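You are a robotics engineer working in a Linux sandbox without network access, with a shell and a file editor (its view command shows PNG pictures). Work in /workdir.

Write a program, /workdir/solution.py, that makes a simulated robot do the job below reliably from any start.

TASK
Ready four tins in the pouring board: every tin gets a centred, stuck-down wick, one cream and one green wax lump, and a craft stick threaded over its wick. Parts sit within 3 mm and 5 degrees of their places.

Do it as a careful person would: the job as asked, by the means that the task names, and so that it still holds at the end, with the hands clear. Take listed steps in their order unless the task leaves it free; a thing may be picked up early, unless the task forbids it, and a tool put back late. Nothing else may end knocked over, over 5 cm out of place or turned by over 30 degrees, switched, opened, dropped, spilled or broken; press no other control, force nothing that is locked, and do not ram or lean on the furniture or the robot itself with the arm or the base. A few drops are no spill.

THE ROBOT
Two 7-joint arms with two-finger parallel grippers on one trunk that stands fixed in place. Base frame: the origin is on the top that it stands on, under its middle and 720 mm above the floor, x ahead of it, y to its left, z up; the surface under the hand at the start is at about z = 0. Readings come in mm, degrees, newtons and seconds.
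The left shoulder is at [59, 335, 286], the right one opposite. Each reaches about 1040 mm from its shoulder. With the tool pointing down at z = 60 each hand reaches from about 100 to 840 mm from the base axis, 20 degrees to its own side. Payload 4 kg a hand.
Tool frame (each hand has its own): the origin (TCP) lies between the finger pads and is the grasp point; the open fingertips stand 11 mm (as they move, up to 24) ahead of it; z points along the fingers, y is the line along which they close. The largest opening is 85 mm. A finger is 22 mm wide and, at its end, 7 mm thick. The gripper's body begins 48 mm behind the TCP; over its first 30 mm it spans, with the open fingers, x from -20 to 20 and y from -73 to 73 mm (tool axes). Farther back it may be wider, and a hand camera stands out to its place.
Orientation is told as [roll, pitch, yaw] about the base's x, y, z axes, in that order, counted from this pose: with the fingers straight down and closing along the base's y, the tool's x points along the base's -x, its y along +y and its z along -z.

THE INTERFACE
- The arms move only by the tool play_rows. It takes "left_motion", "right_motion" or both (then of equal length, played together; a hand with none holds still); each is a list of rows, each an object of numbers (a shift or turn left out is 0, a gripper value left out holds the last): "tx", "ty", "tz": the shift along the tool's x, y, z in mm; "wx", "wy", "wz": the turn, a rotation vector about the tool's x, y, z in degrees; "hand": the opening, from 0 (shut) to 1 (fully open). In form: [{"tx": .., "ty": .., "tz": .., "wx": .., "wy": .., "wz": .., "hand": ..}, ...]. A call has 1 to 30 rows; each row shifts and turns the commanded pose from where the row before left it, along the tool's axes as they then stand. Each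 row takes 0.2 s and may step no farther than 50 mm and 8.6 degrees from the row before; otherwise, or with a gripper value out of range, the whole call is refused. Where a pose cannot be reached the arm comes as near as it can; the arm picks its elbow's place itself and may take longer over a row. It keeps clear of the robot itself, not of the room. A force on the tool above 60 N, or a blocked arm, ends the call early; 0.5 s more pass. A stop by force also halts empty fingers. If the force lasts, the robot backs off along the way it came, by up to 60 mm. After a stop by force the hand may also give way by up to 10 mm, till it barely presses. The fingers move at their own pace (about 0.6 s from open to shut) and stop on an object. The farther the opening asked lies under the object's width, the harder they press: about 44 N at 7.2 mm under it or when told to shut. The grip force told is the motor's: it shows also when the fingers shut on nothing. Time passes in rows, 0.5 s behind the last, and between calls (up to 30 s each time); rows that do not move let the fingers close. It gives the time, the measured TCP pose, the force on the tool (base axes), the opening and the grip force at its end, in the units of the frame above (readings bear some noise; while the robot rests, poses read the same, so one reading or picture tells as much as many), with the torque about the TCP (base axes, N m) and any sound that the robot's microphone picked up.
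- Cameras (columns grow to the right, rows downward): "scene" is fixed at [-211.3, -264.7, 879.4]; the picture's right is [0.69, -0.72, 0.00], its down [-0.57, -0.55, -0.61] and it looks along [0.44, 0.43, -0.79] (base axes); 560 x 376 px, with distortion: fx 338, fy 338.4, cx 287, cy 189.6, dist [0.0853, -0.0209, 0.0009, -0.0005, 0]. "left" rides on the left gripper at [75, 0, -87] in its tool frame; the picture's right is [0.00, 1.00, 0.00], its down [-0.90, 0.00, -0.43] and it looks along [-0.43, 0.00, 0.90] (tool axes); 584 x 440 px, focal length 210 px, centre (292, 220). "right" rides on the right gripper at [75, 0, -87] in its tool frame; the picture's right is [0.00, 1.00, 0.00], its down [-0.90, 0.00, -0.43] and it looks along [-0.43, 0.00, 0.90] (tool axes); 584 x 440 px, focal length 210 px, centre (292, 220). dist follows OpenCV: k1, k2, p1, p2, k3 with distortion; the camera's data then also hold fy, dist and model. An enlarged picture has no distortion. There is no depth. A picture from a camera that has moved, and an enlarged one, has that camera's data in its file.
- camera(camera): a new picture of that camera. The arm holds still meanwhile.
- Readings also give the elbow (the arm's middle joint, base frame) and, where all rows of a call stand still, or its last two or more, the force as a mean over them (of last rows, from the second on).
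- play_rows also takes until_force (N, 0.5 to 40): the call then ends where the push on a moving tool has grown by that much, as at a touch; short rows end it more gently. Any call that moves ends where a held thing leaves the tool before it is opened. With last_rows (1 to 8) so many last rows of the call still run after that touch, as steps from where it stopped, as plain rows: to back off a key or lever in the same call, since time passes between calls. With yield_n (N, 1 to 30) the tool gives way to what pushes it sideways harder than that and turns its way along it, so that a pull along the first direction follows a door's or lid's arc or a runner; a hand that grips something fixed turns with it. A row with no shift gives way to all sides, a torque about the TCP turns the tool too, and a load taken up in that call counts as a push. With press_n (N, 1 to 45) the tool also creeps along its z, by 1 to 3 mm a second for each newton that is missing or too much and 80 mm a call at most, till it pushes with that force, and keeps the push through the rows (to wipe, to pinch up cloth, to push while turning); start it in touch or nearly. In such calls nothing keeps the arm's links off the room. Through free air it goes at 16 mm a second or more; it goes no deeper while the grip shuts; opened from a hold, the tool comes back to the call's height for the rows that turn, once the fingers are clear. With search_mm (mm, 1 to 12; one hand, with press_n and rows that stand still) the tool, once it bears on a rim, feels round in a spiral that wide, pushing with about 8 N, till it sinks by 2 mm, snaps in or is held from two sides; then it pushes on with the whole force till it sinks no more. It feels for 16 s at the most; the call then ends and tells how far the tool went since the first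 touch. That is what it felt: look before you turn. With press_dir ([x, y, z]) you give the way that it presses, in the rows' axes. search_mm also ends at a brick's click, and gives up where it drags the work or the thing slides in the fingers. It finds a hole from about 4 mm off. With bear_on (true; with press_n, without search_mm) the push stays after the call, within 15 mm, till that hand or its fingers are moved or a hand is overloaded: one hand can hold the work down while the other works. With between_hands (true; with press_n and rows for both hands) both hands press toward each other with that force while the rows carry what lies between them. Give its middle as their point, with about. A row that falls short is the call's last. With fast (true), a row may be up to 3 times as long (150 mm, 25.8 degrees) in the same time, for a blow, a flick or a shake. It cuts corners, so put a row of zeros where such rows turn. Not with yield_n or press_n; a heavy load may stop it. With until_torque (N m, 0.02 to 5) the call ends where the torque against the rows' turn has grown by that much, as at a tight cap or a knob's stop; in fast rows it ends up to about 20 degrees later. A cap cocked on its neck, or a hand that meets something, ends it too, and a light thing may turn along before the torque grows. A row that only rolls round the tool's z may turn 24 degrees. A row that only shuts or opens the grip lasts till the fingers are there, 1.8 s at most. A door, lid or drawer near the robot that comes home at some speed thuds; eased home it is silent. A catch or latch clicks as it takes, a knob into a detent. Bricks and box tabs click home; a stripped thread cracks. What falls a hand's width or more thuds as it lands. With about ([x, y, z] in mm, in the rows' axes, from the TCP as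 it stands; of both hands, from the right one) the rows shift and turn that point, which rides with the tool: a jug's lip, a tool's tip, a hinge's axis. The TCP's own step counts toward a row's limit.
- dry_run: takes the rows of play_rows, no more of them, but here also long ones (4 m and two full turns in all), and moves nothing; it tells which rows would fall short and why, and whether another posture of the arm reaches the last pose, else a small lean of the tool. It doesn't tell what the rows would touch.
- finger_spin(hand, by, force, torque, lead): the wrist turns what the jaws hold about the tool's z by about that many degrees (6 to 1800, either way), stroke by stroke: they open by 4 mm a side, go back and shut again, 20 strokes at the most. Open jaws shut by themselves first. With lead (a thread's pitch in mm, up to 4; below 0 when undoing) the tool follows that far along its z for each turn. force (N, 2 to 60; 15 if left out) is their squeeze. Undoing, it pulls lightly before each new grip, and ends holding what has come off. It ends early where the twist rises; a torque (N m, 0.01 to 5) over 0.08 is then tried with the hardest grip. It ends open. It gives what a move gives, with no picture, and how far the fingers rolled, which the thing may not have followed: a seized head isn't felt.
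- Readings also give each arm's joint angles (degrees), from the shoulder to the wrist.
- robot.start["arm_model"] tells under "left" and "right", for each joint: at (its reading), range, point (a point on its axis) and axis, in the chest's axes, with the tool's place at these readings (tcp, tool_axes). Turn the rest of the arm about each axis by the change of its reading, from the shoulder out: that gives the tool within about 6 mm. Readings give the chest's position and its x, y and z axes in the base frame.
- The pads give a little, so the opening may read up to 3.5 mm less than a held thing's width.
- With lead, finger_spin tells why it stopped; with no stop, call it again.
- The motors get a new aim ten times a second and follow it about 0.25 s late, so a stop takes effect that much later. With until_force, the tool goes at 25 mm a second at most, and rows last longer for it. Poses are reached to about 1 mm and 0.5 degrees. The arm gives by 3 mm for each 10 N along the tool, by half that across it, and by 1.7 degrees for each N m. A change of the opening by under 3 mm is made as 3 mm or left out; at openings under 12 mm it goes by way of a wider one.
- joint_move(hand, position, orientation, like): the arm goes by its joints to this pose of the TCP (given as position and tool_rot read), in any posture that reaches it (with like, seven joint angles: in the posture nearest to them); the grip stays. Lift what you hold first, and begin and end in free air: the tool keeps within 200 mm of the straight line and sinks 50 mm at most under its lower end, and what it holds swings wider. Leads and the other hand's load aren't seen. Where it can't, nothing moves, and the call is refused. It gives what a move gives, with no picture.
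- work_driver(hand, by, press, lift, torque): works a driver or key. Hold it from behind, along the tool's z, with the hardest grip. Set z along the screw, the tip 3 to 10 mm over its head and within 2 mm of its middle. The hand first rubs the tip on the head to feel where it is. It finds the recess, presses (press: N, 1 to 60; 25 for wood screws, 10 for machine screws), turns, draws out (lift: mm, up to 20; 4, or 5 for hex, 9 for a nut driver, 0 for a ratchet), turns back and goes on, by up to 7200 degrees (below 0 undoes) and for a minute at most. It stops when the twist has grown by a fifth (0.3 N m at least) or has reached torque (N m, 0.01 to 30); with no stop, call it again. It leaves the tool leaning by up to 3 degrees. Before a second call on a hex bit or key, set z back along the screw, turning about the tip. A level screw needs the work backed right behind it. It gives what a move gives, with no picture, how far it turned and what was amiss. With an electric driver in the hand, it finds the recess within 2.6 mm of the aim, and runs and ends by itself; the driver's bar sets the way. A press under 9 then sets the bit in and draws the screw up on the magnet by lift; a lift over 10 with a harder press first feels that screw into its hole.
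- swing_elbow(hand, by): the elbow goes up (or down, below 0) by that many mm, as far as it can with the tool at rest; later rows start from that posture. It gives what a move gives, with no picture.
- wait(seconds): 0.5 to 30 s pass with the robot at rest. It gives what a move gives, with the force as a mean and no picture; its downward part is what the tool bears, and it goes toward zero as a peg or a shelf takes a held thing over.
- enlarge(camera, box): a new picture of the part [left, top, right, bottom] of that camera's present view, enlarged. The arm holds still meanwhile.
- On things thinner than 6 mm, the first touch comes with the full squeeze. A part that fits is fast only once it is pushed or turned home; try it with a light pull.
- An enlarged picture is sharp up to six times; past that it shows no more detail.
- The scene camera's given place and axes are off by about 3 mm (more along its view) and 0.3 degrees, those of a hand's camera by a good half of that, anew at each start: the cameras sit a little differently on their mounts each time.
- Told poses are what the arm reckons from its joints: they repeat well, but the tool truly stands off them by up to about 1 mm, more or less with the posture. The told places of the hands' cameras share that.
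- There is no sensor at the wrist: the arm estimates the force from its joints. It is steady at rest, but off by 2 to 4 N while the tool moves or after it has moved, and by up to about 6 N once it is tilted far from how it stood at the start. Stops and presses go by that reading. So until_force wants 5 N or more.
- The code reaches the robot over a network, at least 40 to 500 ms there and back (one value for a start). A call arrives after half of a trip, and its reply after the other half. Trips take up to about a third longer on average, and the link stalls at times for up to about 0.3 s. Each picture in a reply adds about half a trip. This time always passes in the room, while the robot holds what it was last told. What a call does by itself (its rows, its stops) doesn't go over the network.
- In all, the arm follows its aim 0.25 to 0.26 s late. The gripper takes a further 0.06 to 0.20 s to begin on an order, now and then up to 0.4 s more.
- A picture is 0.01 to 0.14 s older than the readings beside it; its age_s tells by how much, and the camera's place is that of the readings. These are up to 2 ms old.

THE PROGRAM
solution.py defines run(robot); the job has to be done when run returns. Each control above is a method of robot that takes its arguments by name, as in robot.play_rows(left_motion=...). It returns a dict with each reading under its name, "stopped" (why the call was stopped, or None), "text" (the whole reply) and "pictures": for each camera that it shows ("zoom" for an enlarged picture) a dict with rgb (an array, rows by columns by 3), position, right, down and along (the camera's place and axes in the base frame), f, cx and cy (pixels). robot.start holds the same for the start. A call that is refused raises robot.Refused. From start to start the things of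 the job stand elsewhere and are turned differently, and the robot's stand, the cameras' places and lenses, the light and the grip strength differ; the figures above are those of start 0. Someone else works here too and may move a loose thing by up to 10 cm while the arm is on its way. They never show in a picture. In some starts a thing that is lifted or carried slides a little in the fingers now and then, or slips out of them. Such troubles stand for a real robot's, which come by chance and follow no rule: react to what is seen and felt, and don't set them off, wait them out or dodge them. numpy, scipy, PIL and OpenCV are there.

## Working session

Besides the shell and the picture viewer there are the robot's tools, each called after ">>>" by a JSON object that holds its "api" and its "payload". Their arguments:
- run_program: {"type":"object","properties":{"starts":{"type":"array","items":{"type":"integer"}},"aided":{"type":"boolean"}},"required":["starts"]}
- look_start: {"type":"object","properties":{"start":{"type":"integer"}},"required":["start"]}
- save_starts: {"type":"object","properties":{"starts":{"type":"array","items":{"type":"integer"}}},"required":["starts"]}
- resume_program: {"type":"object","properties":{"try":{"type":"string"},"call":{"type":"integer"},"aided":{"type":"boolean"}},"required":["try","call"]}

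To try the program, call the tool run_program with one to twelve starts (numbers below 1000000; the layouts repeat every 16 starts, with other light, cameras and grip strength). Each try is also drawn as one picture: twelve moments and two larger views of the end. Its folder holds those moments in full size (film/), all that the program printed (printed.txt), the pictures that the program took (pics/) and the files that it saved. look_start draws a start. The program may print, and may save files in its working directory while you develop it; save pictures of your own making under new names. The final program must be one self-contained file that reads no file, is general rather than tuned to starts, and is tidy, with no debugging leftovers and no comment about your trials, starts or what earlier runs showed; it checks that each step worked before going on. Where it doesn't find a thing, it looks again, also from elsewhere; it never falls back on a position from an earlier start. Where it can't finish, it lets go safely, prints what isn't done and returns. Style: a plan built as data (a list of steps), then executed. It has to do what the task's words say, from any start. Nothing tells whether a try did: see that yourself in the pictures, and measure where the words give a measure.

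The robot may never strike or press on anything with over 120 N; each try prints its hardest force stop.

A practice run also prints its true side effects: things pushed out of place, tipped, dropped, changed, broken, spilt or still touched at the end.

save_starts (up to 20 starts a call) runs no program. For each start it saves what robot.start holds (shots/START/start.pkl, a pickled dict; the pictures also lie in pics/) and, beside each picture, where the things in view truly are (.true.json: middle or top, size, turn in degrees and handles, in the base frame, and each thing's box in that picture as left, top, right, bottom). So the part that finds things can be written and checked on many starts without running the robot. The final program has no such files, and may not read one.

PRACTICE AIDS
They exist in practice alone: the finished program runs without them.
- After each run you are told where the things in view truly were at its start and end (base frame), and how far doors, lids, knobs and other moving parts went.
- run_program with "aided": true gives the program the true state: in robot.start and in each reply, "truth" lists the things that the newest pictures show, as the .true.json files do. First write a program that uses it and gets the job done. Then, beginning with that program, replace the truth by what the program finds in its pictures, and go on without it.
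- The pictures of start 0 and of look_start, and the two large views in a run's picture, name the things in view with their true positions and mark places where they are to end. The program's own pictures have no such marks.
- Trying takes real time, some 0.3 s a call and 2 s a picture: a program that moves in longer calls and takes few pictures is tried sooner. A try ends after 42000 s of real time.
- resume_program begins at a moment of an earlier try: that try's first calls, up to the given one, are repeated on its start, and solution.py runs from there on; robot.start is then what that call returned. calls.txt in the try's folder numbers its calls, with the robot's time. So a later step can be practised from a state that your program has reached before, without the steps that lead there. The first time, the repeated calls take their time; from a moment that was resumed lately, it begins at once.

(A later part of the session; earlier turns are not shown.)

```bash
cd /workdir; cat src/40_view.py src/50_things.py | grep -v '#dev$'
```

```text
# ------------------------------------------------------------------ pictures

PICTURE_SIZE = np.array([584.0, 440.0])
FOCAL = 209.5
MOUNT_SPREAD = np.array([1.2, 1.2, 2.5, 0.17, 0.17, 0.17])
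CARD_HEIGHT, CARD_SLOPE = 280.0, 0.53


def tones(rgb):
    """Per pixel, as logarithms: red and blue against green, and green against its surroundings."""
    red, green, blue = np.moveaxis(np.log(cv2.GaussianBlur(rgb + np.float32(4), (0, 0), 0.8)), 2, 0)
    return np.dstack([red - green, blue - green, green - cv2.blur(green, (91, 91))])


def sample(image, pixels):
    pixels = pixels.astype(np.float32)
    return cv2.remap(image, pixels[..., 0], pixels[..., 1], cv2.INTER_LINEAR,
                     borderMode=cv2.BORDER_REPLICATE)


class View:
    """A picture with the place of the camera that took it."""

    def __init__(self, picture, camera, robot_spheres):
        self.camera = camera
        self.raw = tones(picture["rgb"])
        self.lit = picture["rgb"][..., 1] > 28
        self.images = {}
        axes = np.column_stack([picture["right"], picture["down"], picture["along"]])
        self.told = frame(Rotation.from_matrix(axes).as_matrix(), picture["position"])
        self.focal = picture["f"]
        self.centre = np.array([picture["cx"], picture["cy"]]) - 0.5
        self.open = self.past(robot_spheres)

    @property
    def pose(self):
        return self.told @ twisted(self.camera.mount_error)

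    @property
    def tone(self):
        return self.raw - self.camera.table_tone

    def image(self, measure):
        """The picture as some measure of its tones."""
        if measure not in self.images:
            self.images[measure] = measure(self.tone)
        return self.images[measure]

    def past(self, spheres):
        """A coarse mask of the pixels whose rays miss the spheres."""
        grid = np.dstack(np.meshgrid(*[np.arange(1.5, size, 4) for size in PICTURE_SIZE]))
        rays = unit(np.dstack([(grid - self.centre) / self.focal, np.ones(grid.shape[:2])]))
        centres, radii = carry(inverse(self.pose), spheres[:, :3]), 1.12 * spheres[:, 3] + 1.8
        outside = length(centres) > radii + 10
        grazing = np.sqrt(length(centres[outside]) ** 2 - radii[outside] ** 2)
        return np.all(rays @ centres[outside].T < grazing, axis=2)

    def pixels(self, points, seat=None):
        local = carry(inverse(self.pose if seat is None else self.told @ seat), points)
        return self.centre + self.focal * local[..., :2] / np.maximum(local[..., 2:], 1.0)

    def scale(self, point):
        """Pixels per mm near a point."""
        return self.focal / max(carry(inverse(self.pose), point)[2], 1.0)

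    def shows(self, points):
        """Which points lie in the picture and are not hidden by the robot."""
        pixels = self.pixels(points)
        inside = np.clip(pixels, 2, PICTURE_SIZE - 3)
        cells = (inside // 4).astype(int)
        return np.all(inside == pixels, axis=-1) & self.open[cells[..., 1], cells[..., 0]]

    def from_above(self, mask, cells):
        """A mask over the picture, laid out on a grid of points, and which of these are seen."""
        seen = self.shows(cells)
        return sample(mask.astype(np.float32), self.pixels(cells)) * seen, seen

    def table_mask(self):
        red, blue, _ = np.moveaxis(self.tone, 2, 0)
        mask = (np.abs(red) < 0.08) & (np.abs(red + blue + 0.04) < 0.13) & self.lit
        return cv2.medianBlur(mask.astype(np.uint8), 5)


class Camera:
    """A hand's camera, with what has been learnt about its colours and its seat."""

    def __init__(self, arm):
        self.arm = arm
        self.table_tone = np.zeros(3, np.float32)
        self.mount_error = np.zeros(6)
        self.calibrated = False

    def take(self, box=None):
        arm = self.arm
        if box is None:
            picture = arm.link.call("camera", camera=arm.side)["pictures"][arm.side]
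        else:
            picture = arm.link.call("enlarge", camera=arm.side, box=box)["pictures"]["zoom"]
        return View(picture, self, np.vstack([arm.body(), arm.partner.body()]))

    def close_up(self, points, border=8.0):
        """An enlarged picture of some points, with a border of so many mm."""
        local = carry(inverse(self.arm.tool @ CAMERA_MOUNT), points)
        depth = np.maximum(local[:, 2:], 20)
        pixels = PICTURE_SIZE / 2 + FOCAL * local[:, :2] / depth
        low = (pixels - border * FOCAL / depth).min(axis=0).clip(0, PICTURE_SIZE)
        high = (pixels + border * FOCAL / depth).max(axis=0).clip(0, PICTURE_SIZE)
        half = PICTURE_SIZE / 2 * np.clip(max((high - low) / PICTURE_SIZE), 1 / 6, 1)
        if half[0] > 0.47 * PICTURE_SIZE[0]:
            return self.take()
        middle = np.clip((low + high) / 2, half, PICTURE_SIZE - half)
        return self.take([*(middle - half).tolist(), *(middle + half).tolist()])

    def learn_table_tone(self, views):
        """The table top is the commonest greenish colour in sight."""
        seen = np.vstack([view.raw[1::4, 1::4][view.open & view.lit[1::4, 1::4]] for view in views])
        seen = seen[(seen[:, 0] < 0.0) & (seen[:, 0] + seen[:, 1] < -0.18)]
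        if len(seen) < 500:
            raise Trouble("the table is not in sight")
        self.table_tone[:2] = np.median(seen, axis=0)[:2]


def grid_of(origin, half_x, half_y, cell, height=0.0):
    """Points (rows along x, columns along y) that cover a rectangle round a pose."""
    xs, ys = np.arange(-half_x, half_x + 1e-6, cell), np.arange(-half_y, half_y + 1e-6, cell)
    points = carry(origin, np.stack(np.meshgrid(xs, ys, [0.0], indexing="ij"), axis=-1)[:, :, 0])
    points[..., 2] = height
    return points


def bare_table(views, cells):
    """Which of the points show as bare table in any of the views."""
    return np.any([view.from_above(view.table_mask(), cells)[0] > 0.5 for view in views], axis=0)


def map_table(views):
    """The table's frame (x towards the wall behind it), its half sizes, and the walls and card."""
    cell = 5.0
    cells = grid_of(pose(400, 100), 1000, 1300, cell)
    bare = cv2.morphologyEx(bare_table(views, cells).astype(np.uint8), cv2.MORPH_OPEN,
                            cv2.getStructuringElement(cv2.MORPH_ELLIPSE, (9, 9)))
    _, labels, stats, _ = cv2.connectedComponentsWithStats(bare)
    top = (labels == 1 + np.argmax(stats[1:, cv2.CC_STAT_AREA])).astype(np.uint8)
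    border = np.vstack(cv2.findContours(top, cv2.RETR_EXTERNAL, cv2.CHAIN_APPROX_NONE)[0])
    border = cells[border[:, 0, 1], border[:, 0, 0]]

    def straightness(yaw):
        across = np.sort(border @ spin(2, yaw)[:, :2], axis=0).T
        return sum((np.searchsorted(row, row + cell) - np.arange(len(row))).sum() for row in across)

    yaw = max(np.arange(-45.1, 45, 0.25), key=straightness)
    yaw = min((yaw, wrapped(yaw + 90, 180)), key=lambda turn: np.ptp(border @ spin(2, turn)[:, 0]))
    (front, right), (back, left) = np.percentile(border @ spin(2, yaw)[:, :2], [2, 98], axis=0)
    table = pose(yaw=yaw) @ pose((front + back) / 2, (right + left) / 2)
    half_x, half_y = (back - front) / 2, (left - right) / 2

    def block(x, y, *rest):
        return Block(*carry(table, (x, y, 0))[:2], yaw, *rest)

    fixtures = [block(half_x + 490, 0, 500, 3000, 0, 3000),
                block(0, half_y + 490, 3000, 500, 0, 3000)]
    bare = bare_table(views, grid_of(table, half_x, half_y, cell))[:-10]
    bare = cv2.morphologyEx(bare.astype(np.uint8), cv2.MORPH_OPEN, np.ones((3, 3), np.uint8))
    covered = (np.argmax(bare[::-1], axis=0) + 10.5) * cell
    ends = np.flatnonzero(np.diff(np.r_[0, covered > 130, 0])).reshape(-1, 2)
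    for first, last in ends[np.diff(ends)[:, 0] * cell > 200]:
        deep = np.percentile(covered[first:last], 35) + 6
        fixtures.append(block(half_x - deep / 2, (first + last - 1) / 2 * cell - half_y,
                              deep / 2, (last - first) / 2 * cell + 10, 0, CARD_HEIGHT, CARD_SLOPE))
    return table, (half_x, half_y), fixtures


# ------------------------------------------------------------------ the things and their looks

def ring(radius, heights, half_x=0.0, half_y=0.0):
    """Points round a rectangle grown by a radius, at each of some heights."""
    angles = np.radians(np.arange(2.5, 360, 5))
    cos, sin = np.cos(angles), np.sin(angles)
    return np.vstack([np.column_stack([radius * cos + half_x * np.sign(cos),
                                       radius * sin + half_y * np.sign(sin), 0 * cos + z])
                      for z in heights])


def rounded_cube(half, height, radius):
    layers = [ring(radius * np.cos(a), [radius * (1 - np.sin(a)), height - radius * (1 - np.sin(a))],
                   half - radius, half - radius) for a in np.radians([0, 30, 60, 90])]
    return np.vstack(layers)[1::3]


def lighter(tone):
    return 1.5 * tone[..., 2]


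def less_red(tone):
    return -2.5 * tone[..., 0]


def redder(tone):
    return 3.3 * tone[..., 0]


def less_yellow(tone):
    return 1.5 * tone[..., 1].clip(-0.8, 0.0)


def less_silver(tone):
    return 3.5 * np.hypot(tone[..., 0] - 0.15, (tone[..., 1] - 0.15).clip(-0.8, 0))


def less_grey(tone):
    return 4.0 * np.hypot(tone[..., 0] - 0.17, (tone[..., 1] + 0.05).clip(-0.7))


def less_cream(tone):
    return 5.0 * np.hypot(tone[..., 0] - 0.18, 0.5 * tone[..., 1]) - 0.5 * tone[..., 2]


def less_pale_wood(tone):
    return 2.0 * np.hypot(tone[..., 0] - 0.24, tone[..., 1] + 0.1) - tone[..., 2]


def less_orange(tone):
    return 1.5 * (tone[..., 2] - tone[..., 0])


def paler(tone):
    return 1.5 * (tone[..., 1] + tone[..., 2])


def duller(tone):
    return -paler(tone)


def between(lowest, highest):
    return lambda tone: cv2.inRange(tone, np.array(lowest, float), np.array(highest, float)) > 0


def golden(tone):
    return binary_fill_holes((tone[..., 0] > -0.1) & (tone[..., 1] < -0.52))


def thin_and_pale(tone):
    return (cv2.morphologyEx(paler(tone), cv2.MORPH_TOPHAT, np.ones((7, 7))) > 0.2) & (tone[..., 0] < 0.3)


@dataclass(eq=False, repr=False)
class Kind:
    """A kind of thing and how it looks."""
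    name: str
    count: int
    footprint: tuple    # half length, half width and the radius by which both are grown
    height: float
    period: float       # the turn after which it looks the same; 0 if it is round
    rests_at: tuple     # heights of what it may stand on, the usual one first
    mask: object        # tells from a picture's tones which pixels may show it
    parts: list         # convex clouds, each with a measure that rises outwards at its outline
    proof: float        # the share of its outline that has to be seen
    righted: tuple = ()  # of a toppled form: the form that it had before, and that one's frame

    @property
    def turns_to_try(self):
        return {90: (0, 30, 60), 360: (0, 180)}.get(self.period, (0,))

    def toppled(self, old_frame, footprint, height, period, parts=None, **looks):
        """The form in which it lies when its top has tipped over towards x."""
        return replace(self, footprint=footprint, height=height, period=period, rests_at=(0, 5),
                       parts=[(carry(old_frame, cloud), change) for cloud, change in parts or self.parts],
                       righted=(self, old_frame), **looks)


LUMP_CLOUD = rounded_cube(8.05, 17.2, 2.4)
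RIM = (ring(28.45, [31.5, 40]), less_yellow)
MOUTH = (ring(26.75, [40]), less_orange)
RECESS = (ring(31, [17]), paler)
FOOT = (ring(7.55, [0.8]), less_silver)
STALK = (np.vstack([ring(1.33, [8, 65.6]), ring(0.7, [66.8])]), less_grey)
BOARD = Kind("board", 1, (160, 45, 0), 17, 180, (0,), between((0.26, -0.5, -0.35), (0.55, -0.1, 2)),
             [(ring(0, [0, 17], 160, 45.1)[::18], less_red)], 0.72)
TIN = Kind("tin", 4, (0, 0, 29.5), 40, 0, (0,), golden,
           [(np.vstack([ring(28.9, [0]), ring(29.6, [31]), RIM[0]]), less_yellow)], 0.5)
WICK = Kind("wick", 4, (0, 0, 7.5), 67, 0, (4, 0), between((0.03, -0.15, -0.6), (0.3, 0.35, 2)),
            [FOOT, STALK], 0.62)
CREAM = Kind("cream lump", 4, (7, 7, 1), 17, 90, (0, 6), between((0.03, -0.15, 0.12), (0.3, 0.35, 2)),
             [(LUMP_CLOUD, less_cream)], 0.82)
GREEN = Kind("green lump", 4, (7, 7, 1), 17, 90, (0, 6), between((-9, -9, -9), (-0.15, -0.15, 2)),
             [(LUMP_CLOUD, redder)], 0.6)
STICK = Kind("stick", 4, (48, 0, 9), 2, 180, (14, 0), between((0.04, -0.27, 0.0), (0.34, 0.2, 2)),
             [(ring(9.1, [1.8], 47.8), less_pale_wood), (ring(2.4, [1.8]), lighter)], 0.8)
KINDS = (TIN, STICK, WICK, GREEN, CREAM)
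LYING_TIN = TIN.toppled(pose(-20, 0, 29.5, pitch=90), (12, 21.5, 8), 59, 360)
UPTURNED_TIN = LYING_TIN.toppled(pose(-29.5, 0, 20, pitch=90), TIN.footprint, 40, 0)
LYING_WICK = WICK.toppled(pose(-33.4, 0, 7.5, pitch=95.4), (31, 0, 2), 8, 360,
                          [(STALK[0], duller), *2 * [(ring(7.5, [0, 1]), less_cream)]],
                          mask=thin_and_pale, proof=0.7)
LYING_LUMPS = [kind.toppled(pose(-8.6, 0, 8.05, pitch=90), kind.footprint, 16, 180) for kind in (GREEN, CREAM)]
FORMS = (*KINDS, LYING_TIN, LYING_WICK, *LYING_LUMPS)  # those that the eye can tell apart
SLOTS = (-114.0, -38.0, 38.0, 114.0)


@dataclass(eq=False, repr=False)
class Thing:
    kind: Kind
    pose: np.ndarray
    support: float = 1.0
    slot: int = None
    askew: bool = False
    hemmed_in: bool = False

    @property
    def cloud(self):
        return carry(self.pose, np.vstack([points for points, _ in self.kind.parts]))

    @property
    def middle(self):
        return carry(self.pose, (0, 0, self.kind.height / 2))

    @property
    def upright(self):
        """The pose it would have if it did not lean."""
        return pose(*self.middle - (0, 0, self.kind.height / 2), heading(self.pose))

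    def leaning_poses(self):
        """Poses with about this middle, in which one side rests on something higher."""
        half, tilt = pose(z=self.kind.height / 2), 22 if self.kind.period == 90 else 8
        return [raised(self.upright, 2) @ half @ pose(yaw=yaw + side, pitch=tilt) @ pose(yaw=-side) @ inverse(half)
                for yaw in self.kind.turns_to_try for side in (0, 90, 180, 270)]

    def block(self):
        return Block(*self.middle[:2], heading(self.pose), *self.kind.footprint,
                     self.middle[2] + self.kind.height / 2)

    def is_near(self, at):
        *halves, radius = self.kind.footprint
        beyond = np.abs(inverse(self.upright) @ at)[:2, 3] - halves
        return length(beyond.clip(0)) < 6 + 1.2 * radius

    def seen_at(self, at):
        """Take over a pose, in that of its like forms which is nearest to the old one."""
        turn = heading(self.pose) - heading(at)
        self.pose = at @ pose(yaw=turn - wrapped(turn, self.kind.period or 1e-6))


def outline(view, at, cloud):
    """Points of a convex cloud that lie along its outline in a view, with the outward normals."""
    pixels = view.pixels(carry(at, cloud))
    hull = cv2.convexHull(pixels.astype(np.float32), returnPoints=False)[:, 0]
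    following = np.roll(hull, -1)
    sides = pixels[following] - pixels[hull]
    run = np.cumsum(length(sides) + 1e-9)
    count = int(np.clip(run[-1] / 1.5, 4, 240))
    stops = (np.arange(count) + 0.5) * run[-1] / count
    side = np.searchsorted(run, stops)
    left = ((run[side] - stops) / (length(sides)[side] + 1e-9))[:, None]
    points = cloud[hull[side]] * left + cloud[following[side]] * (1 - left)
    return points, unit(sides[side][:, ::-1] * [1, -1])


def nearest_edges(image, pixels, normals, reach):
    """Along each normal, the place where the image rises most steeply, and by how much."""
    offsets = np.arange(-np.ceil(reach) - 2, np.ceil(reach) + 2.1, 0.5)
    profiles = sample(image, pixels[:, None] + offsets[:, None] * normals[:, None])
    rise, offsets = profiles[:, 6:] - profiles[:, :-6], offsets[4:-4]
    before, here, after = rise[:, :-2], rise[:, 1:-1], rise[:, 2:]
    peaks = np.where((here >= before) & (here > after), here, 0).clip(0)
    best = np.arange(len(pixels)), np.argmax(np.sqrt(peaks) / (1 + (offsets / reach) ** 2), axis=1)
    curve = np.maximum(2 * here[best] - before[best] - after[best], 1e-6)
    offset = offsets[best[1]] + np.clip(0.25 * (after[best] - before[best]) / curve, -0.5, 0.5)
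    return pixels + offset[:, None] * normals, peaks[best]


def fit(parts, guess, views, freedom, reach=5.0, swell=0.25, camera=None, slack=1.5):
    """Lay the parts' outlines on the edges in the views.

    freedom tells how far each of the pose's six numbers may be off. Blur may make an outline
    look a little swollen. With a camera, its seat is fitted too. Gives the pose and the share
    of the outline in sight that lies on an edge.
    """
    spread = np.r_[freedom, swell, MOUNT_SPREAD if camera else []] + 1e-4
    state = np.r_[np.zeros(7), camera.mount_error if camera else []]
    steps = 0.01 * np.eye(len(state))[spread > 1e-3]
    support = 0.0

    def misses(values, matches):
        at, seat = guess @ twisted(values[:6]), twisted(values[7:]) if camera else None
        return values[6] + np.concatenate([
            np.sum((view.pixels(carry(at, points), seat) - edges) * normals, axis=1)
            for view, points, normals, edges in matches])

    for share in (1, 0.6, 0.3, 0.1, 0):
        at = guess @ twisted(state[:6])
        matches, widths, in_sight = [], [], 0
        for view, (cloud, change) in itertools.product(views, parts):
            points, normals = outline(view, at, cloud)
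            seen = view.shows(carry(at, points))
            if seen.any():
                points, normals = points[seen], normals[seen]
                width = max(3.0, max(1.0, share * reach) * view.scale(carry(at, points[0])))
                expected = view.pixels(carry(at, points)) + state[6] * normals
                edges, rise = nearest_edges(view.image(change), expected, normals, width)
                clear = rise > 0.15
                matches.append((view, points[clear], normals[clear], edges[clear]))
                widths += [width / 3] * clear.sum()
                in_sight += len(points)
        if len(widths) < 10:
            return guess, 0.0
        for _ in range(4):
            miss = misses(state, matches)
            slopes = steps.T @ [misses(state + step, matches) - miss for step in steps] / 0.01 ** 2
            weighted = slopes * 0.5 / (1 + (miss / widths) ** 2) ** 2
            state -= np.linalg.solve(weighted @ slopes.T + np.diag(spread ** -2),
                                     weighted @ miss + state / spread ** 2)
            state[6] = np.clip(state[6], -2, 2)
        support = np.sum(np.abs(misses(state, matches)) / widths < slack) / in_sight
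        if camera:
            camera.mount_error = state[7:].copy()
    return guess @ twisted(state[:6]), support


def fit_level(parts, guess, view, turn=0.0, reach=5.0):
    """Fit something that stands level at a known height, whatever size it seems to have."""
    at, support = fit(parts, guess, [view], (6, 6, 4, 0, 0, turn), reach)
    ray = carry(at, parts[0][0].mean(axis=0)) - view.pose[:3, 3]
    return pose(*ray * (guess - at)[2, 3] / ray[2]) @ at, support


def stencil(kind, yaw, cell):
    """A filter that answers to a kind's footprint with a border of another colour round it."""
    half_x, half_y, radius = kind.footprint
    size = cell * np.ceil((np.hypot(half_x, half_y) + radius + 12) / cell)
    x, y, _ = np.moveaxis(np.abs(grid_of(pose(yaw=-yaw), size, size, cell)), 2, 0)
    out = np.hypot((x - half_x).clip(0), (y - half_y).clip(0)) - radius
    inside, border = out <= 0, (out > 5) & (out < 12)
    ends = border & (y < radius)
    weights = inside / inside.sum() - border / border.sum()
    return np.float32(weights - 1.3 * ends / ends.sum() if kind is LYING_WICK else weights)


def likely_places(kind, view, around, span, allowed):
    """Poses near a point where a view shows a patch with a kind's colour and footprint."""
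    half_x, half_y, radius = kind.footprint
    cell, rest = 2.0 + half_x // 48, kind.rests_at[0]
    cells = grid_of(pose(*around[:2]), span + half_x, span + half_x, cell,
                    rest + (0 if kind is WICK else 0.7 * kind.height))
    patch, seen = view.from_above(kind.mask(view.tone), cells)
    if patch.sum() * cell ** 2 < (half_x + radius) * (half_y + radius):
        return
    if kind is BOARD:
        patch = (1 + patch - view.from_above(view.table_mask(), cells)[0]) / 2
    yaws = np.arange(0, 180, 5) if kind.period >= 180 else [0]
    scores = np.array([cv2.filter2D(patch, -1, stencil(kind, yaw, cell),
                                    borderType=cv2.BORDER_REPLICATE) for yaw in yaws])
    best = scores.max(axis=0) * seen
    likely = best > 0.3
    if likely.any():
        best[likely] *= allowed(cells[likely])
    for _ in range(3 * kind.count):
        index = np.unravel_index(np.argmax(best), best.shape)
        if best[index] <= 0.3:
            return
        at = pose(*cells[index][:2], rest, yaws[np.argmax(scores[:, index[0], index[1]])])
        yield at
        beyond = np.abs(carry(inverse(at), cells)[..., :2]) - (half_x, half_y)
        best[beyond.max(axis=-1) < 1.5 * radius + 4] = 0


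def best_fit(kind, guesses, views, freedom, reach=5.0):
    """The thing that fits best; of guesses that do about as well, the earlier one counts."""
    best = None
    for guess in guesses:
        thing = Thing(kind, *fit(kind.parts, guess, views, freedom, reach))
        if best is None or thing.support > best.support + 0.07:
            best = thing
        if best.support > 0.93:
            break
    return best


def identify(thing, views):
    """Tell which way up a thing lies, by the form that fits close views most snugly."""
    def trial(form, shift, yaw):
        at, support = fit(form.parts, thing.upright @ pose(shift, yaw=yaw), views,
                          (4, 4, 3, 0, 0, 15 * bool(form.period)), slack=0.6)
        in_sight = views[0].shows(Thing(form, at).cloud).mean()
        return support * in_sight + 0.1 * (form is thing.kind and yaw == 0), form, at

    trials = [trial(form, shift, yaw) for form in FORMS if form.name == thing.kind.name
              for shift in ((0, -7, 7, -14, 14) if thing.kind is form is LYING_WICK else [0])
              for yaw in range(0, form.period or 1, 90 if thing.kind.period else 30)]
    support, form, at = max(trials, key=lambda result: result[0])
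    if support > 0.5 and (form.righted or thing.kind.righted):
        thing.kind, thing.pose = form, at


def covers(view, thing, others):
    """Whether a thing shows in a view just where one of its like among the others does."""
    return any(length(view.pixels(other.middle) - view.pixels(thing.middle)) < 18 * view.scale(thing.middle)
               for other in others if other.kind.name == thing.kind.name)


def portrait(camera, thing):
    return camera.close_up(thing.cloud, 18 if thing.kind is LYING_WICK else 8)


def spot(kind, view, around, span, allowed, known, levels=()):
    """The things of a kind that a view shows near a point, at allowed or at known places."""
    trials = []
    for at in likely_places(kind, view, around, span, allowed):
        towards_eye = (view.pose - at)[:3, 3] / (view.pose - at)[2, 3]
        trials.append([pose(*towards_eye * (level - at[2, 3])) @ at @ pose(yaw=turn)
                       for level in dict.fromkeys(kind.rests_at + levels) for turn in kind.turns_to_try])
    trials += [[thing.pose] for thing in known if length((thing.middle - around)[:2]) < span]
    found = []
    for guesses in trials:
        if not any(thing.is_near(guesses[0]) for thing in found):
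            thing = best_fit(kind, guesses, [view], (8, 8, 0.3, 0, 0, 20 if kind.period else 0),
                             4 + kind.footprint[2] / 4 + kind.footprint[0] / 25)
            if thing.support > kind.proof and view.shows(thing.cloud).mean() > 0.7:
                found.append(thing)
    return found
```

```bash
cd /workdir; cat src/60_room.py src/90_run.py | grep -v '#dev$'
```

```text
# ------------------------------------------------------------------ the workplace

LOOKOUT = 219.0
LEVELS = (0, 5, 17)  # what a thing may fall on: the table, a mat or plate, the board


class Room:
    """What is known of the table and of all that stands on it."""

    def __init__(self):
        self.table, self.half_size = pose(), (0.0, 0.0)
        self.fixtures = ROBOT_POSTS
        self.things = []
        self.refuted = []
        self.clues = []
        self.fallen = set()

    def blocks(self, ignore=()):
        return self.fixtures + [thing.block() for thing in self.things if thing not in ignore]

    def on_table(self, points, margin):
        """Which points lie on the table, that far from its edges and from all that is fixed."""
        inside = np.abs(carry(inverse(self.table), points)[..., :2]) < np.array(self.half_size) - margin
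        probes = np.concatenate([points * [1, 1, 0], np.zeros(points.shape[:-1] + (1,))], axis=-1)
        return inside.all(axis=-1) & (block_gaps(probes[..., None, :], self.fixtures) > margin)

    def loose(self, kind):
        return [thing for thing in self.things if thing.kind.name == kind.name and thing.slot is None]

    def lacks(self, kind):
        return sum(thing.kind.name == kind.name for thing in self.things) < kind.count

    def wants(self, kind):
        """Whether some thing of a kind is not yet in the board."""
        return sum(thing.kind.name == kind.name for thing in self.things) - len(self.loose(kind)) < kind.count

    def add(self, thing):
        """Note a thing that was put down. With the last of a kind in the board, none is loose."""
        self.things.append(thing)
        self.things = [other for other in self.things if other.slot is not None or self.wants(other.kind)]

    def in_slot(self, slot):
        return [thing for thing in self.things if thing.slot == slot]

    def strike_off(self, thing):
        """A close look did not show a thing: do not take a glance's word for it again."""
        self.things = [other for other in self.things if other is not thing]
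        thing.support = 0.0
        self.refuted.append(thing)
        self.clues.append((thing.kind.name, thing.middle))

    def is_refuted(self, seen):
        return any(thing.kind is seen.kind and thing.is_near(seen.pose) for thing in self.refuted)

    def lose(self, thing, way):
        """A thing has fallen somewhere between two points."""
        self.refuted = []
        self.fallen.add(thing.kind.name)
        self.clues += [(thing.kind.name, point * [1, 1, 0])
                       for point in np.linspace(*way, int(length(way[1] - way[0]) / 200) + 2)]

    def move_board(self, board, at):
        """Take over a new pose of the board and of what stands in it, which is then no loose thing."""
        before = inverse(board.pose)
        board.seen_at(at)
        placed = [thing for thing in self.things if thing.slot is not None]
        for thing in placed:
            thing.pose = board.pose @ before @ thing.pose
        self.things = [thing for thing in self.things if thing in (board, *placed)
                       or all(apart(thing.pose, other.pose) > 25 for other in placed)]

    def in_the_open(self, view, points, fronts=()):
        """Which points lie on the table, with nothing fixed and none of these things before them."""
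        rays = points[:, None] + (view.pose[:3, 3] - points)[:, None] * np.linspace(0, 0.8, 14)[:, None] ** 2
        probes = np.dstack([rays, np.zeros(rays.shape[:2])])
        clear = self.on_table(points, -15) & (block_gaps(probes, self.fixtures) > -15)
        return clear & (block_gaps(probes, [thing.block() for thing in fronts]) > 1) if fronts else clear

    def note_board(self, view, around, span):
        """Take over the board's pose from a view. Tells whether that shows it."""
        for seen in spot(BOARD, view, around, span, partial(self.in_the_open, view), []):
            bare, _ = view.from_above(view.table_mask(), grid_of(seen.pose, 150, 35, 5, BOARD.height))
            if bare.mean() < 0.03 and not self.is_refuted(seen):
                self.things += [seen] * self.lacks(BOARD)
                self.move_board(self.loose(BOARD)[0], seen.pose)
                return True
        return False

    def note(self, view, around, span):
        """Bring the list of loose things up to date with a view. Gives those that are new."""
        old = list(self.things)
        shown = [thing for thing in self.things if thing.slot is not None or thing.kind is BOARD]
        toppled = [form for form in (LYING_TIN, LYING_WICK) if form.name in self.fallen]
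        for kind in filter(self.wants, [*KINDS, *toppled]):
            fronts = [thing for thing in shown if thing.kind in (TIN, STICK, WICK)]
            known = [thing for thing in self.loose(kind) if thing.kind is kind]
            for seen in spot(kind, view, around, span, partial(self.in_the_open, view, fronts=fronts), known,
                             LEVELS if kind.name in self.fallen else ()):
                same = [thing for thing in self.loose(kind) if thing.is_near(seen.pose)]
                if same and same[0] in known and not same[0].askew and not kind.righted:
                    same[0].seen_at(seen.pose)
                if not (same or self.is_refuted(seen) or kind.righted and covers(view, seen, shown)):
                    self.things.append(seen)
                shown += same[:1] or [seen]
        mask = view.table_mask()
        for thing in [thing for thing in self.things if thing not in shown and thing.kind is not LYING_WICK]:
            if view.from_above(mask, grid_of(thing.pose, 6, 6, 3, thing.pose[2, 3]))[0].mean() > 0.8:
                self.things.remove(thing)
        return [thing for thing in self.things if thing not in old]


class Workplace:
    """Both arms in the room, and the ways in which they look about."""

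    def __init__(self, robot):
        self.link, self.room = Link(robot), Room()
        left, right = self.arms = [Arm(self.link, self.room, side) for side in SHOULDERS]
        left.partner, right.partner = right, left
        self.overviews = []

    @staticmethod
    def perch(arm, bearing):
        """A pose high up and close to the arm's own base."""
        return pose(*arm.linkage.shoulder[:2], yaw=bearing) @ pose(260, 0, 450) @ FINGERS_DOWN

    def map_room(self):
        """Draw both hands in and up, look all round, and note the walls and the card."""
        for arm in self.arms:
            out = arm.tool[:2, 3] - arm.linkage.shoulder[:2]
            bearing = np.degrees(np.arctan2(out[1], out[0]))
            perch = self.perch(arm, np.clip(bearing, 0, 20) if arm.side == "left" else bearing)
            drawn_in = frame(arm.tool[:3, :3], perch[:3, 3])
            arm.move((raised(arm.aim, 40), 40, WIDEST), (drawn_in, 45))
            if abs(arm.joints[2]) > 45:
                self.link.call("swing_elbow", hand=arm.side, by=300)
        views = []
        for arm in self.arms:
            posture = arm.linkage.postures(frame(self.perch(arm, 20)[:3, :3], arm.aim[:3, 3]))[0]
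            own = []
            for roll in np.array([120, 0, -120]) * (1 if arm.joints[6] > 0 else -1):
                posture[6] = roll
                if own:
                    arm.move((arm.linkage.tool(posture), 40))
                else:
                    arm.joint_move(arm.linkage.tool(posture), posture)
                own.append(arm.camera.take())
            arm.camera.learn_table_tone(own)
            views += own
        self.room.table, self.room.half_size, fixtures = map_table(views)
        self.room.fixtures = ROBOT_POSTS + fixtures
        self.overviews = views
        for arm in self.arms:
            arm.rest = self.resting_posture(arm)

    def resting_posture(self, arm):
        """Up and out of the other arm's way, as far to its own side as the walls allow."""
        rest = arm.joints
        out = arm.tool[:2, 3] - arm.linkage.shoulder[:2]
        outward = np.sign(arm.linkage.shoulder[1])
        for bearing in np.arange(np.degrees(np.arctan2(out[1], out[0])), 100 * outward, 8 * outward):
            posture = arm.linkage.postures(self.perch(arm, bearing))[0]
            spheres = arm.linkage.spheres(posture[None], hand_spheres(WIDEST))
            if block_gaps(spheres, self.room.fixtures)[0] < 30:
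                break
            rest = posture
        return rest

    def viewpoint(self, arm, point, distance, yaw, turns=range(-150, 181, 30), aside=5.0):
        """The cost, pose and posture with which an arm best looks down on a point.

        The hand is turned as little as may be from the yaw. The point lies so many degrees
        aside of the tool's direction, towards the fingers.
        """
        best = (np.inf, None, None)
        offset = pose(*(distance * np.tan(np.radians(aside)), 0, -distance) - CAMERA_MOUNT[:3, 3])
        for extra, slant, turn in sorted((12 * abs(slant) + 0.8 * abs(turn), slant, turn)
                                         for slant in range(-45, 46, 15) for turn in turns):
            if extra < best[0]:
                tool = pose(*point, yaw + turn, slant) @ FINGERS_DOWN @ offset
                cost, posture = arm.posture_for([tool], arm.opening, margin=12, beat=best[0] - extra)
                best = min(best, (cost + extra, tool, posture), key=lambda view: view[0])
        return best

    def look_down(self, arm, point, tool):
        """Bring a camera straight over a point, on the way to a tool pose."""
        _, over, posture = self.viewpoint(arm, point, max(LOOKOUT, tool[2, 3] + 88) - point[2],
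                                          heading(tool), aside=0)
        if over is None:
            raise Trouble("the camera cannot be brought over the place")
        arm.travel(over, posture)

    def camera_over(self, point, distance, *turned):
        """Bring the camera that does it best over a point. Gives that camera."""
        options = [(arm, *self.viewpoint(arm, point, distance, *turned or [heading(arm.tool)]))
                   for arm in self.arms]
        arm, _, tool, posture = min(options, key=lambda option: option[1] + 150 * option[0].resting)
        if tool is None:
            raise Trouble("no camera can be brought over that place")
        arm.travel(tool, posture)
        return arm.camera

    def measure(self, thing, *views):
        """Fit a loose thing's pose to a close picture from above, and its height to a second one."""
        may_lie = thing.kind.name in {GREEN.name, CREAM.name, *self.room.fallen}
        if may_lie and thing.kind in FORMS and not thing.askew:
            identify(thing, views)
        kind, turn = thing.kind, 8 * bool(thing.kind.period)
        at, support = fit(kind.parts, thing.upright, views, (4, 4, 3, 0, 0, turn))
        level = next((height for height in kind.rests_at if abs(height - at[2, 3]) < 3), max(0, at[2, 3]))
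        at, askew = fit_level(kind.parts, raised(at, level - at[2, 3]), views[0], turn)[0], False
        if support < 0.85 and kind.period:
            leaning = best_fit(kind, [thing.pose, *thing.leaning_poses()], views, (4, 4, 3, 20, 20, 20))
            if leaning.support > support + 0.1 and lean(leaning.pose) > 5:
                at, support, askew = leaning.pose, leaning.support, True
        last, last_support = fit(kind.parts, at, views[-1:], (4, 4, 0.5, 0, 0, turn))
        if min(support, last_support) < 0.5 or apart(at, last) > 3:
            return False
        thing.pose, thing.support, thing.askew = at, support, askew
        return len(views) > 1 or support > 0.85 * kind.proof

    def note(self, view, around, span):
        """Note what a view shows, and try each doubtful find by an enlarged picture."""
        for thing in self.room.note(view, around, span):
            if thing.support < 0.9 and not self.measure(replace(thing), portrait(view.camera, thing)):
                self.room.things.remove(thing)

    def look_over(self, point, distance):
        """Look down on a point, and note what is there."""
        camera = self.camera_over(point, distance)
        if self.room.lacks(BOARD):
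            self.room.note_board(camera.take(), point, 0.7 * distance)
        for left in (30, 262):
            view = camera.take([left, 15, left + 292, 235])
            ray = view.pose[:3, :3] @ np.r_[(PICTURE_SIZE / 2 - view.centre) / view.focal, 1]
            self.note(view, view.pose[:3, 3] + unit(ray) * distance * 1.2, 0.85 * distance)

    def sweep(self, pitch, start=None):
        """Points all over the table, in an order that keeps the ways short."""
        room = self.room
        half_x, half_y = room.half_size
        points = carry(room.table, list(itertools.product(
            np.linspace(0.6 * pitch - half_x, half_x - 0.7 * pitch, round(2 * half_x / pitch)),
            np.arange(half_y - 0.7 * pitch, -half_y, -pitch), [0])))
        points = [point for point in points
                  if room.on_table(point, -60) and length(point - (300, 200, 0)) < 850]
        here = points[0] if start is None else start
        while points:
            point = points.pop(int(np.argmin(length(np.array(points) - here))))
            here = (here + point) / 2
            yield point

    def search(self, kinds):
        """Look till all things of these kinds are known: where one was lost, all over, and nearer."""
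        room = self.room
        clues = [point for name, point in room.clues[::-1] if name in [kind.name for kind in kinds]][:5]
        for distance, points in ((300, clues), (470, self.sweep(340, *clues[:1])),
                                 (300, self.sweep(210, *clues[:1]))):
            for point in points:
                with suppress(Trouble):
                    self.look_over(point, distance)
                if not any(map(room.lacks, kinds)):
                    return
            if points is not clues:
                room.refuted = []

    def calibrate(self, arm):
        """Find how an arm's camera sits on its mount, by looking at one thing from all sides."""
        camera, shoulder = arm.camera, arm.linkage.shoulder
        marks = sorted((thing for kind in (BOARD, TIN, STICK) for thing in self.room.loose(kind)),
                       key=lambda thing: abs(length((thing.middle - shoulder)[:2]) - 420)
                       + 300 * (not self.room.on_table(thing.middle, 150)))
        for mark in marks[:4]:
            if camera.calibrated:
                return
            bearing = np.degrees(np.arctan2(*(mark.middle - shoulder)[1::-1]))
            side = np.sign(wrapped(heading(arm.tool) - bearing)) or 1
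            views = []
            for turn, distance, aside in ((90, 210, 0), (90, 210, 20), (0, 330, 13),
                                          (-90, 210, 20), (-90, 210, 0)):
                _, tool, posture = self.viewpoint(arm, mark.middle, distance,
                                                  bearing + side * turn, [0], aside)
                if tool is not None:
                    arm.travel(tool, posture)
                    views.append(camera.close_up(mark.cloud))
            if len(views) >= 4:
                freedom = (5, 5, 0.4, 0.05, 0.05, 5 if mark.kind.period else 0)
                level = min(mark.kind.rests_at, key=lambda height: abs(height - mark.pose[2, 3]))
                guess = pose(*mark.pose[:2, 3], level, heading(mark.pose))
                _, support = fit(mark.kind.parts, guess, views, freedom, camera=camera)
                camera.calibrated = support > 0.7 and all(abs(camera.mount_error) < 3 * MOUNT_SPREAD)
                camera.mount_error *= camera.calibrated



# ------------------------------------------------------------------ the plan

Step = namedtuple("Step", "name needs action arguments")


def make_plan():
    """The steps in their order. Each needs the one before it in the same tin."""
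    rounds = [
        [("set in", Job.furnish, TIN), ("pressed home", Job.press_tin)],
        [("wick", Job.furnish, WICK)],
        [("cream lump", Job.furnish, CREAM)],
        [("green lump", Job.furnish, GREEN)],
        [("contents checked", Job.check_contents)],
        [("stick", Job.furnish, STICK)],
        [("wick secured", Job.secure_wick)],
    ]
    plan = [Step("survey", None, Job.survey, ())]
    latest = ["survey"] * len(SLOTS)
    for stages, slot in itertools.product(rounds, range(len(SLOTS))):
        for stage, action, *arguments in stages:
            plan.append(Step(f"tin {slot + 1}, {stage}", latest[slot], action, (slot, *arguments)))
            latest[slot] = plan[-1].name
    return plan


def run(robot):
    job, plan, done = Job(robot), make_plan(), {None}
    for step in plan + plan:
        if step.name not in done and step.needs in done and job.perform(step):
            done.add(step.name)
    job.perform(Step("hands clear", None, Job.stand_back, ()))
    undone = [step.name for step in plan if step.name not in done]
    print("Not done: " + "; ".join(undone) if undone else "All four tins are ready.")
```

```bash
cd /workdir; cat src/70_job.py | grep -v '#dev$' | head -330
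```

```text
# ------------------------------------------------------------------ handling

RECESS_FLOOR, TIN_FLOOR, TIN_RIM = 8.0, 11.0, 48.0
CARRY_HEIGHT = 95.0
LUMP_RADIUS = 16.2
ANY_TURN = tuple(range(0, 360, 15))

# Where the tool stands in a held thing's frame, how unwelcome that is, and the turns
# against its place with which the thing may then be put down.
Grip = namedtuple("Grip", "tool cost turns")
# The thing's width, the openings to take it and to let it go, its place in a slot and how far it
# may be seen off that, its grips, those that will do to set it aside, and the parts to watch it by.
Handling = namedtuple("Handling", "width open_to let_go place within grips makeshifts marks")


def grips(height, width, tilts, turns, depth, aside=0.0):
    """Grips in which the pads, that far from their tips, meet the thing at a height."""
    return [Grip(pose(aside, 0, height, pitch=tilt) @ FINGERS_DOWN @ pose(z=depth - fingertip(width)),
                 5 * abs(tilt) + 2 * max(0, tilt) + 20 * np.clip(aside, 0, 12), turns) for tilt in tilts]


def righting_grips(corner_height, width, aside):
    """Leaning grips in which a toppled thing can be given a quarter turn."""
    return [grip._replace(tool=pose(aside, yaw=yaw) @ grip.tool, cost=250 + 5 * abs(abs(tilt) - 45))
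            for yaw, tilt in ((180, -45), (180, -57), (0, 45), (0, 33))
            for grip in grips(corner_height + 11 * np.sin(np.radians(abs(tilt))), width, [tilt], ANY_TURN, 0)]


def dragging_grips(height):
    """Poses in which the shut fingers bear on a top, with their tips or with their lower edge."""
    return [grip._replace(tool=pose(yaw=yaw) @ grip.tool) for tilt in (0, -25, 25, -50) for yaw in (0, 45, 90)
            for grip in grips(height + 11 * np.sin(np.radians(abs(tilt))), 0, [tilt], (), 0, -9 * np.sign(tilt))]


TIN_GRIPS = grips(25, 59, (0, -15, 15, -30, 30, -45, -58), ANY_TURN, 7)
WICK_GRIPS = grips(56, 2, (0, -15, 15, -30, 30), ANY_TURN, 9)
# A lump is held off its middle, so that the fingers fit into the tin's mouth.
LUMP_GRIPS = grips(5, 16, [0], (0,), 0, -12.5) + grips(5, 16, [0], (180,), 0, 12.5)
LUMP_MAKESHIFTS = [grip for tilt in (0, -20, 20, -35, 35, -48, -60)
                   for grip in grips(9 + abs(tilt) / 8, 16, [tilt], ANY_TURN, 5)]
STICK_GRIPS = grips(1, 18, (0, -12, 12), (0, 180), 4, -4)
STICK_MAKESHIFTS = [grip for corner in (-5, -17, -29, -41, 17, 29, 41) for side in (-1, 1)
                    for grip in grips(1, 18, [12 * side], ANY_TURN, 1, corner - 9 * side)]
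HANDLING = {
    TIN: Handling(58.9, 78, 70, pose(z=RECESS_FLOOR), 0, TIN_GRIPS, TIN_GRIPS, [MOUTH]),
    WICK: Handling(2.4, 20, 14, pose(z=TIN_FLOOR), 1.7, WICK_GRIPS, WICK_GRIPS, [FOOT]),
    CREAM: Handling(16, 27, 19, pose(-LUMP_RADIUS, 0, TIN_FLOOR, 180), 2.5,
                    LUMP_GRIPS, LUMP_MAKESHIFTS, CREAM.parts),
    GREEN: Handling(16, 27, 19, pose(LUMP_RADIUS, 0, TIN_FLOOR), 2.5,
                    LUMP_GRIPS, LUMP_MAKESHIFTS, GREEN.parts),
    STICK: Handling(18, 29, 23, pose(z=TIN_RIM, yaw=90), 2.3, STICK_GRIPS, STICK_MAKESHIFTS, STICK.parts),
}
# A toppled thing is righted if there is room for that, or else first carried to where there is.
for form, righting, carrying in (
        (LYING_TIN, righting_grips(13, 59, -10), TIN_GRIPS[:3]),
        (UPTURNED_TIN, righting_grips(6, 59, -8), TIN_GRIPS[:3]),
        (LYING_WICK, righting_grips(-2.5, 2, -8), grips(3, 2, (0, -15, 15), ANY_TURN, 3)),
        *((lump, righting_grips(1.5, 16, 1.5), LUMP_MAKESHIFTS[:3]) for lump in LYING_LUMPS)):
    HANDLING[form] = HANDLING[form.righted[0]]._replace(
        grips=[], makeshifts=righting + [grip._replace(cost=grip.cost + 900) for grip in carrying])
# The shut fingers bear on a tin's floor with their tips or, if they lean, with their lower edge.
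ON_FLOOR = HANDLING[WICK]._replace(let_go=0, grips=[
    grip for side in (0, -1, 1) for grip in grips(1.9 * abs(side), 0, [10 * side], ANY_TURN, 0, -10 * side)])
OVER_STICK = HANDLING[WICK]._replace(grips=grips(60, 2, (0, -10, 10), ANY_TURN, 5))


class Moved(Trouble):
    """A thing is not where it was seen before."""


class Hopeless(Trouble):
    """Trying again at once would not help."""


# How an arm gets to a tool pose: the thing's turn, the first pose on the way and the posture there.
Approach = namedtuple("Approach", "cost turn start posture")
NO_APPROACH = Approach(np.inf, None, None, None)
Transfer = namedtuple("Transfer", "cost arm thing grip opening approach")
NO_TRANSFER = Transfer(np.inf, None, None, None, None, None)


def suits(grip, thing):
    """Whether a grip takes a thing truly. Only a pad's corner bites on a stick that lies on a top."""
    on_a_top = thing.kind is STICK and abs(thing.pose[2, 3] - STICK.rests_at[0]) > 1
    return not thing.askew and (not on_a_top or lean(grip.tool) > 5)


def cheaper(first, second):
    return second if second.cost < first.cost else first


def hover(at, grip):
    """The tool pose over a thing's pose at which that thing would clear all others."""
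    return raised(at @ grip, CARRY_HEIGHT - at[2, 3])


def tips_above(tool, opening, height):
    """A tool pose, raised as far as need be for the fingertips to stay over a height."""
    corners = [(x, 0, fingertip(opening)) for x in (-11, 11)]
    return raised(tool, max(0, height - carry(tool, corners)[:, 2].min()))


def best_approach(arm, at, grip, turns, opening, ignore):
    """The best way for an arm to come down on a thing's pose with a grip."""
    best = NO_APPROACH
    for turn in turns:
        turned = at @ pose(yaw=turn)
        way = [hover(turned, grip), tips_above(turned @ grip, opening, 0)]
        cost, posture = arm.posture_for(way, opening, ignore, beat=best.cost)
        best = cheaper(best, Approach(cost, turn, way[0], posture))
    return best


def way_down(transfer):
    """The tool poses high over a thing, with the fingertips just above it, and round it."""
    thing, grip = transfer.thing, pose(yaw=transfer.approach.turn) @ transfer.grip.tool
    tips = carry(grip, (0, 0, fingertip(transfer.opening)))
    at = raised(thing.upright, thing.pose[2, :2] @ tips[:2])
    return [hover(at, grip), *(tips_above(at @ grip, transfer.opening, height)
                               for height in (thing.cloud[:, 2].max() + 8, 0))]


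class Hands(Workplace):
    """Taking things, keeping track of them in the fingers, and putting them down."""

    def __init__(self, robot):
        super().__init__(robot)
        self.holder = self.held = self.in_hand = self.as_seen = None
        self.vacated = []

    def close_in(self, transfer):
        """Look at a thing once more, from above and from close by. Gives a view of all round it."""
        _, arm, thing, _, opening, approach = transfer
        name, planned = thing.kind.name, replace(thing)

        def confirm():
            turn = heading(inverse(planned.pose) @ thing.pose)
            if (apart(planned.pose, thing.pose) > 15 or abs(turn) > 50 or thing.askew > planned.askew
                    or thing.kind is not planned.kind):
                raise Moved(f"the {name} does not lie as it was seen")
            if arm.posture_for(way_down(transfer), opening, [thing], 0.5)[1] is None:
                raise Moved(f"something stands too near the {name}")

        arm.grip(opening)
        self.look_down(arm, thing.middle, approach.start)
        around = arm.camera.take()
        self.note(around, thing.middle, 150)
        above = portrait(arm.camera, thing)
        if thing not in self.room.things or not self.measure(thing, above):
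            self.room.strike_off(thing)
            raise Moved(f"the {name} is not where it was seen")
        confirm()
        arm.travel(approach.start, approach.posture)
        arm.move(*[(tool, 25) for tool in way_down(transfer)[:2]])
        if not self.measure(thing, above, portrait(arm.camera, thing)):
            raise Moved(f"the {name} does not lie as it was seen")
        confirm()
        return around

    @staticmethod
    def feel_into(transfer):
        """Tell with the shut fingers whether a tin stands with its mouth up."""
        arm, tin = transfer.arm, transfer.thing
        above, inside = (tips_above(way_down(transfer)[2], 0, tin.block().top + gap) for gap in (8, -8))
        arm.move((above, 10))
        arm.grip(0)
        blocked = arm.move((inside, 4), until_force=8)
        arm.move((above, 8))
        if blocked:
            tin.kind = UPTURNED_TIN
            raise Moved("the tin stands upside down")
        arm.grip(transfer.opening)

    def pick_up(self, transfer):
        """Come down on a thing whose pose is known, grip it and lift it."""
        _, arm, thing, _, opening, approach = transfer
        name, handling = thing.kind.name, HANDLING[thing.kind]
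        _, just_above, goal = way_down(transfer)
        arm.move((just_above, 15))
        over_table = tips_above(goal, opening, 3)
        if not arm.move((over_table, 5), until_force=9) and over_table[2, 3] > goal[2, 3] + 2:
            arm.touch(9)
        if arm.aim[2, 3] > goal[2, 3] + 4.5:
            thing.hemmed_in = thing.kind is STICK
            raise Moved(f"the fingers met something beside the {name}")
        arm.grip(max(0, handling.width - 7.5))
        if not arm.spans(handling.width) or arm.opening > 1.4 * handling.width + 1:
            thing.hemmed_in = thing.kind is STICK
            arm.grip(opening)
            raise Moved(f"the fingers missed the {name}")
        in_hand = inverse(arm.tool) @ thing.upright @ pose(yaw=approach.turn)
        in_hand[1, 3] = 0
        self.room.things.remove(thing)
        form, form_frame = lean(arm.tool) > 25 and thing.kind.righted or (thing.kind, pose())
        self.hold(arm, Thing(form, thing.pose), in_hand @ form_frame)
        self.as_seen, _ = self.seen_in_hand(self.in_hand, (3, 3, 3, 0, 1, 1))
        arm.move((raised(arm.aim, 5), 1.3), (raised(arm.aim, CARRY_HEIGHT - thing.pose[2, 3]), 25))

    @staticmethod
    def drag_clear(transfer, around):
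        """Slide a thing towards bare table, under the tips of the shut fingers."""
        arm, thing = transfer.arm, transfer.thing
        half_x, half_y, radius = thing.kind.footprint
        shift = max((pose(*offset) for offset in ring(32, [0])[::4]), key=lambda shift: bare_table(
            [around], grid_of(shift @ thing.upright, half_x + radius + 10, half_y + radius + 25, 3)).mean())
        arm.move((way_down(transfer)[1], 15))
        arm.touch(14)
        pressed = arm.bearing(arm.aim, 5)
        thing.pose, thing.hemmed_in = shift @ thing.pose, False
        arm.move((pressed, 2), (shift @ pressed, 4), (raised(shift @ pressed, 40), 8))

    def hold(self, arm, thing, in_hand):
        self.holder, self.held, self.in_hand = arm, thing, in_hand
        points = Thing(thing.kind, in_hand).cloud[::9]
        arm.load = np.column_stack([points, np.full(len(points), 3.0)])
        arm.load_width = HANDLING[thing.kind].width

    def forget_held(self):
        self.holder.load, self.holder.load_width = np.zeros((0, 4)), 0.0
        self.holder = self.held = self.in_hand = None

    def seen_in_hand(self, guess, freedom):
        """The held thing's pose in the tool frame as the camera has it, and the fit's support."""
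        arm, kind = self.holder, self.held.kind
        view = arm.camera.close_up(Thing(kind, arm.tool @ guess).cloud)
        tool = view.told @ inverse(CAMERA_MOUNT)
        marks = [(carry(guess, cloud), change) for cloud, change in HANDLING[kind].marks]
        moved, support = fit(marks, tool, [view], freedom, 7)
        return inverse(tool) @ moved @ guess, support

    def check_hold(self):
        """See whether the held thing has slid along the fingers, and allow for that."""
        now, self.held.support = self.seen_in_hand(self.as_seen, (0, 0.5, 5, 0, 0, 0))
        if abs(now - self.as_seen)[2, 3] > 1:
            self.hold(self.holder, self.held, now @ inverse(self.as_seen) @ self.in_hand)
            self.as_seen = now

    def bring(self, *legs, **options):
        """Carry the held thing along straight legs. Tells whether that ended at a touch."""
        return self.holder.move(*[(at @ inverse(self.in_hand), step) for at, step in legs], **options)

    def height_over(self, at):
        return (self.holder.tool @ self.in_hand - at)[2, 3]

    def hand_over(self, slot=None):
        """Count the held thing as standing where it is now."""
        thing = Thing(self.held.kind, self.holder.tool @ self.in_hand, slot=slot)
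        thing.pose = thing.upright
        self.forget_held()
        self.room.add(thing)
        return thing

    def let_go(self, slot=None):
        """Open the fingers where the held thing stands, and draw the hand up and away."""
        arm, thing = self.holder, self.hand_over(slot)
        handling = HANDLING[thing.kind]
        arm.grip(handling.open_to if slot is None else handling.let_go)
        arm.move((raised(arm.aim, CARRY_HEIGHT - thing.pose[2, 3]), 12))

    def free_places(self, kind):
        """Where a thing may be put: for a wick, emptied places on the liner; and on bare table."""
        room = self.room

        def gaps(points):
            return block_gaps(np.c_[points, np.zeros(len(points))][:, None], room.blocks())

        points = grid_of(room.table, *room.half_size, 10.0)
        bare = bare_table(self.overviews, points).astype(np.uint8)
        points = points[::3, ::3][cv2.distanceTransform(bare, cv2.DIST_L2, 3)[::3, ::3] > 6]
        return ([thing.pose for thing in self.vacated
                 if thing.kind is kind is WICK and gaps([thing.middle]) > 30],
                [pose(*point) for point in points[room.on_table(points, 90) & (gaps(points) > 70)]])

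    def set_aside(self, takers):
        """Put the held thing down where one of these arms can take it well."""
        arm, kind = self.holder, self.held.kind

        def cost(at):
            off_range = {other: max(0, abs(length(at[:2, 3] - other.linkage.shoulder[:2]) - 480) - 150)
                         for other in self.arms}
            return min(map(off_range.get, takers)) + off_range[arm] + 0.1 * apart(at, arm.tool)

        own, bare = (sorted(places, key=cost) for places in self.free_places(kind))
        for at in own + bare[:150:3]:
            approach = best_approach(arm, at, inverse(self.in_hand), ANY_TURN, HANDLING[kind].open_to, ())
            with suppress(NoWay):
                if approach.cost < 300:
                    arm.travel(approach.start, approach.posture)
                    self.bring((raised(at @ pose(yaw=approach.turn), 15), 25))
                    arm.touch(at[2, 3] + 25, step=2)
                    return self.let_go()
        raise Trouble("there is no free place on the table")


# ------------------------------------------------------------------ the job

TRIES = 8


class Job(Hands):
    """The steps that ready the tins."""

    def __init__(self, robot):
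        super().__init__(robot)
        self.tried, self.troubled = Counter(), False

    @property
    def board(self):
        return self.room.loose(BOARD)[0]

    def placed(self, kind, slot):
        return next((thing for thing in self.room.in_slot(slot) if thing.kind is kind), None)

    def place_of(self, handling, slot):
        """Where a thing belongs in a slot."""
        return self.board.pose @ pose(SLOTS[slot]) @ handling.place

    def way_in(self, arm, handling, slot, grip):
        return best_approach(arm, self.place_of(handling, slot), grip.tool, grip.turns, handling.let_go,
                             self.room.in_slot(slot) + [self.board] * bool(self.room.in_slot(slot)))

    def options(self, handling, slot):
        """The arms and grips with which a place can be reached, the cheapest first."""
        options = [(grip.cost + 100 * arm.resting + 100 * (not arm.camera.calibrated)
                    + self.way_in(arm, handling, slot, grip).cost, arm, grip)
                   for arm in self.arms for grip in handling.grips]
        options = sorted((option for option in options if option[0] < np.inf), key=lambda o: o[0])
        if not options:
```

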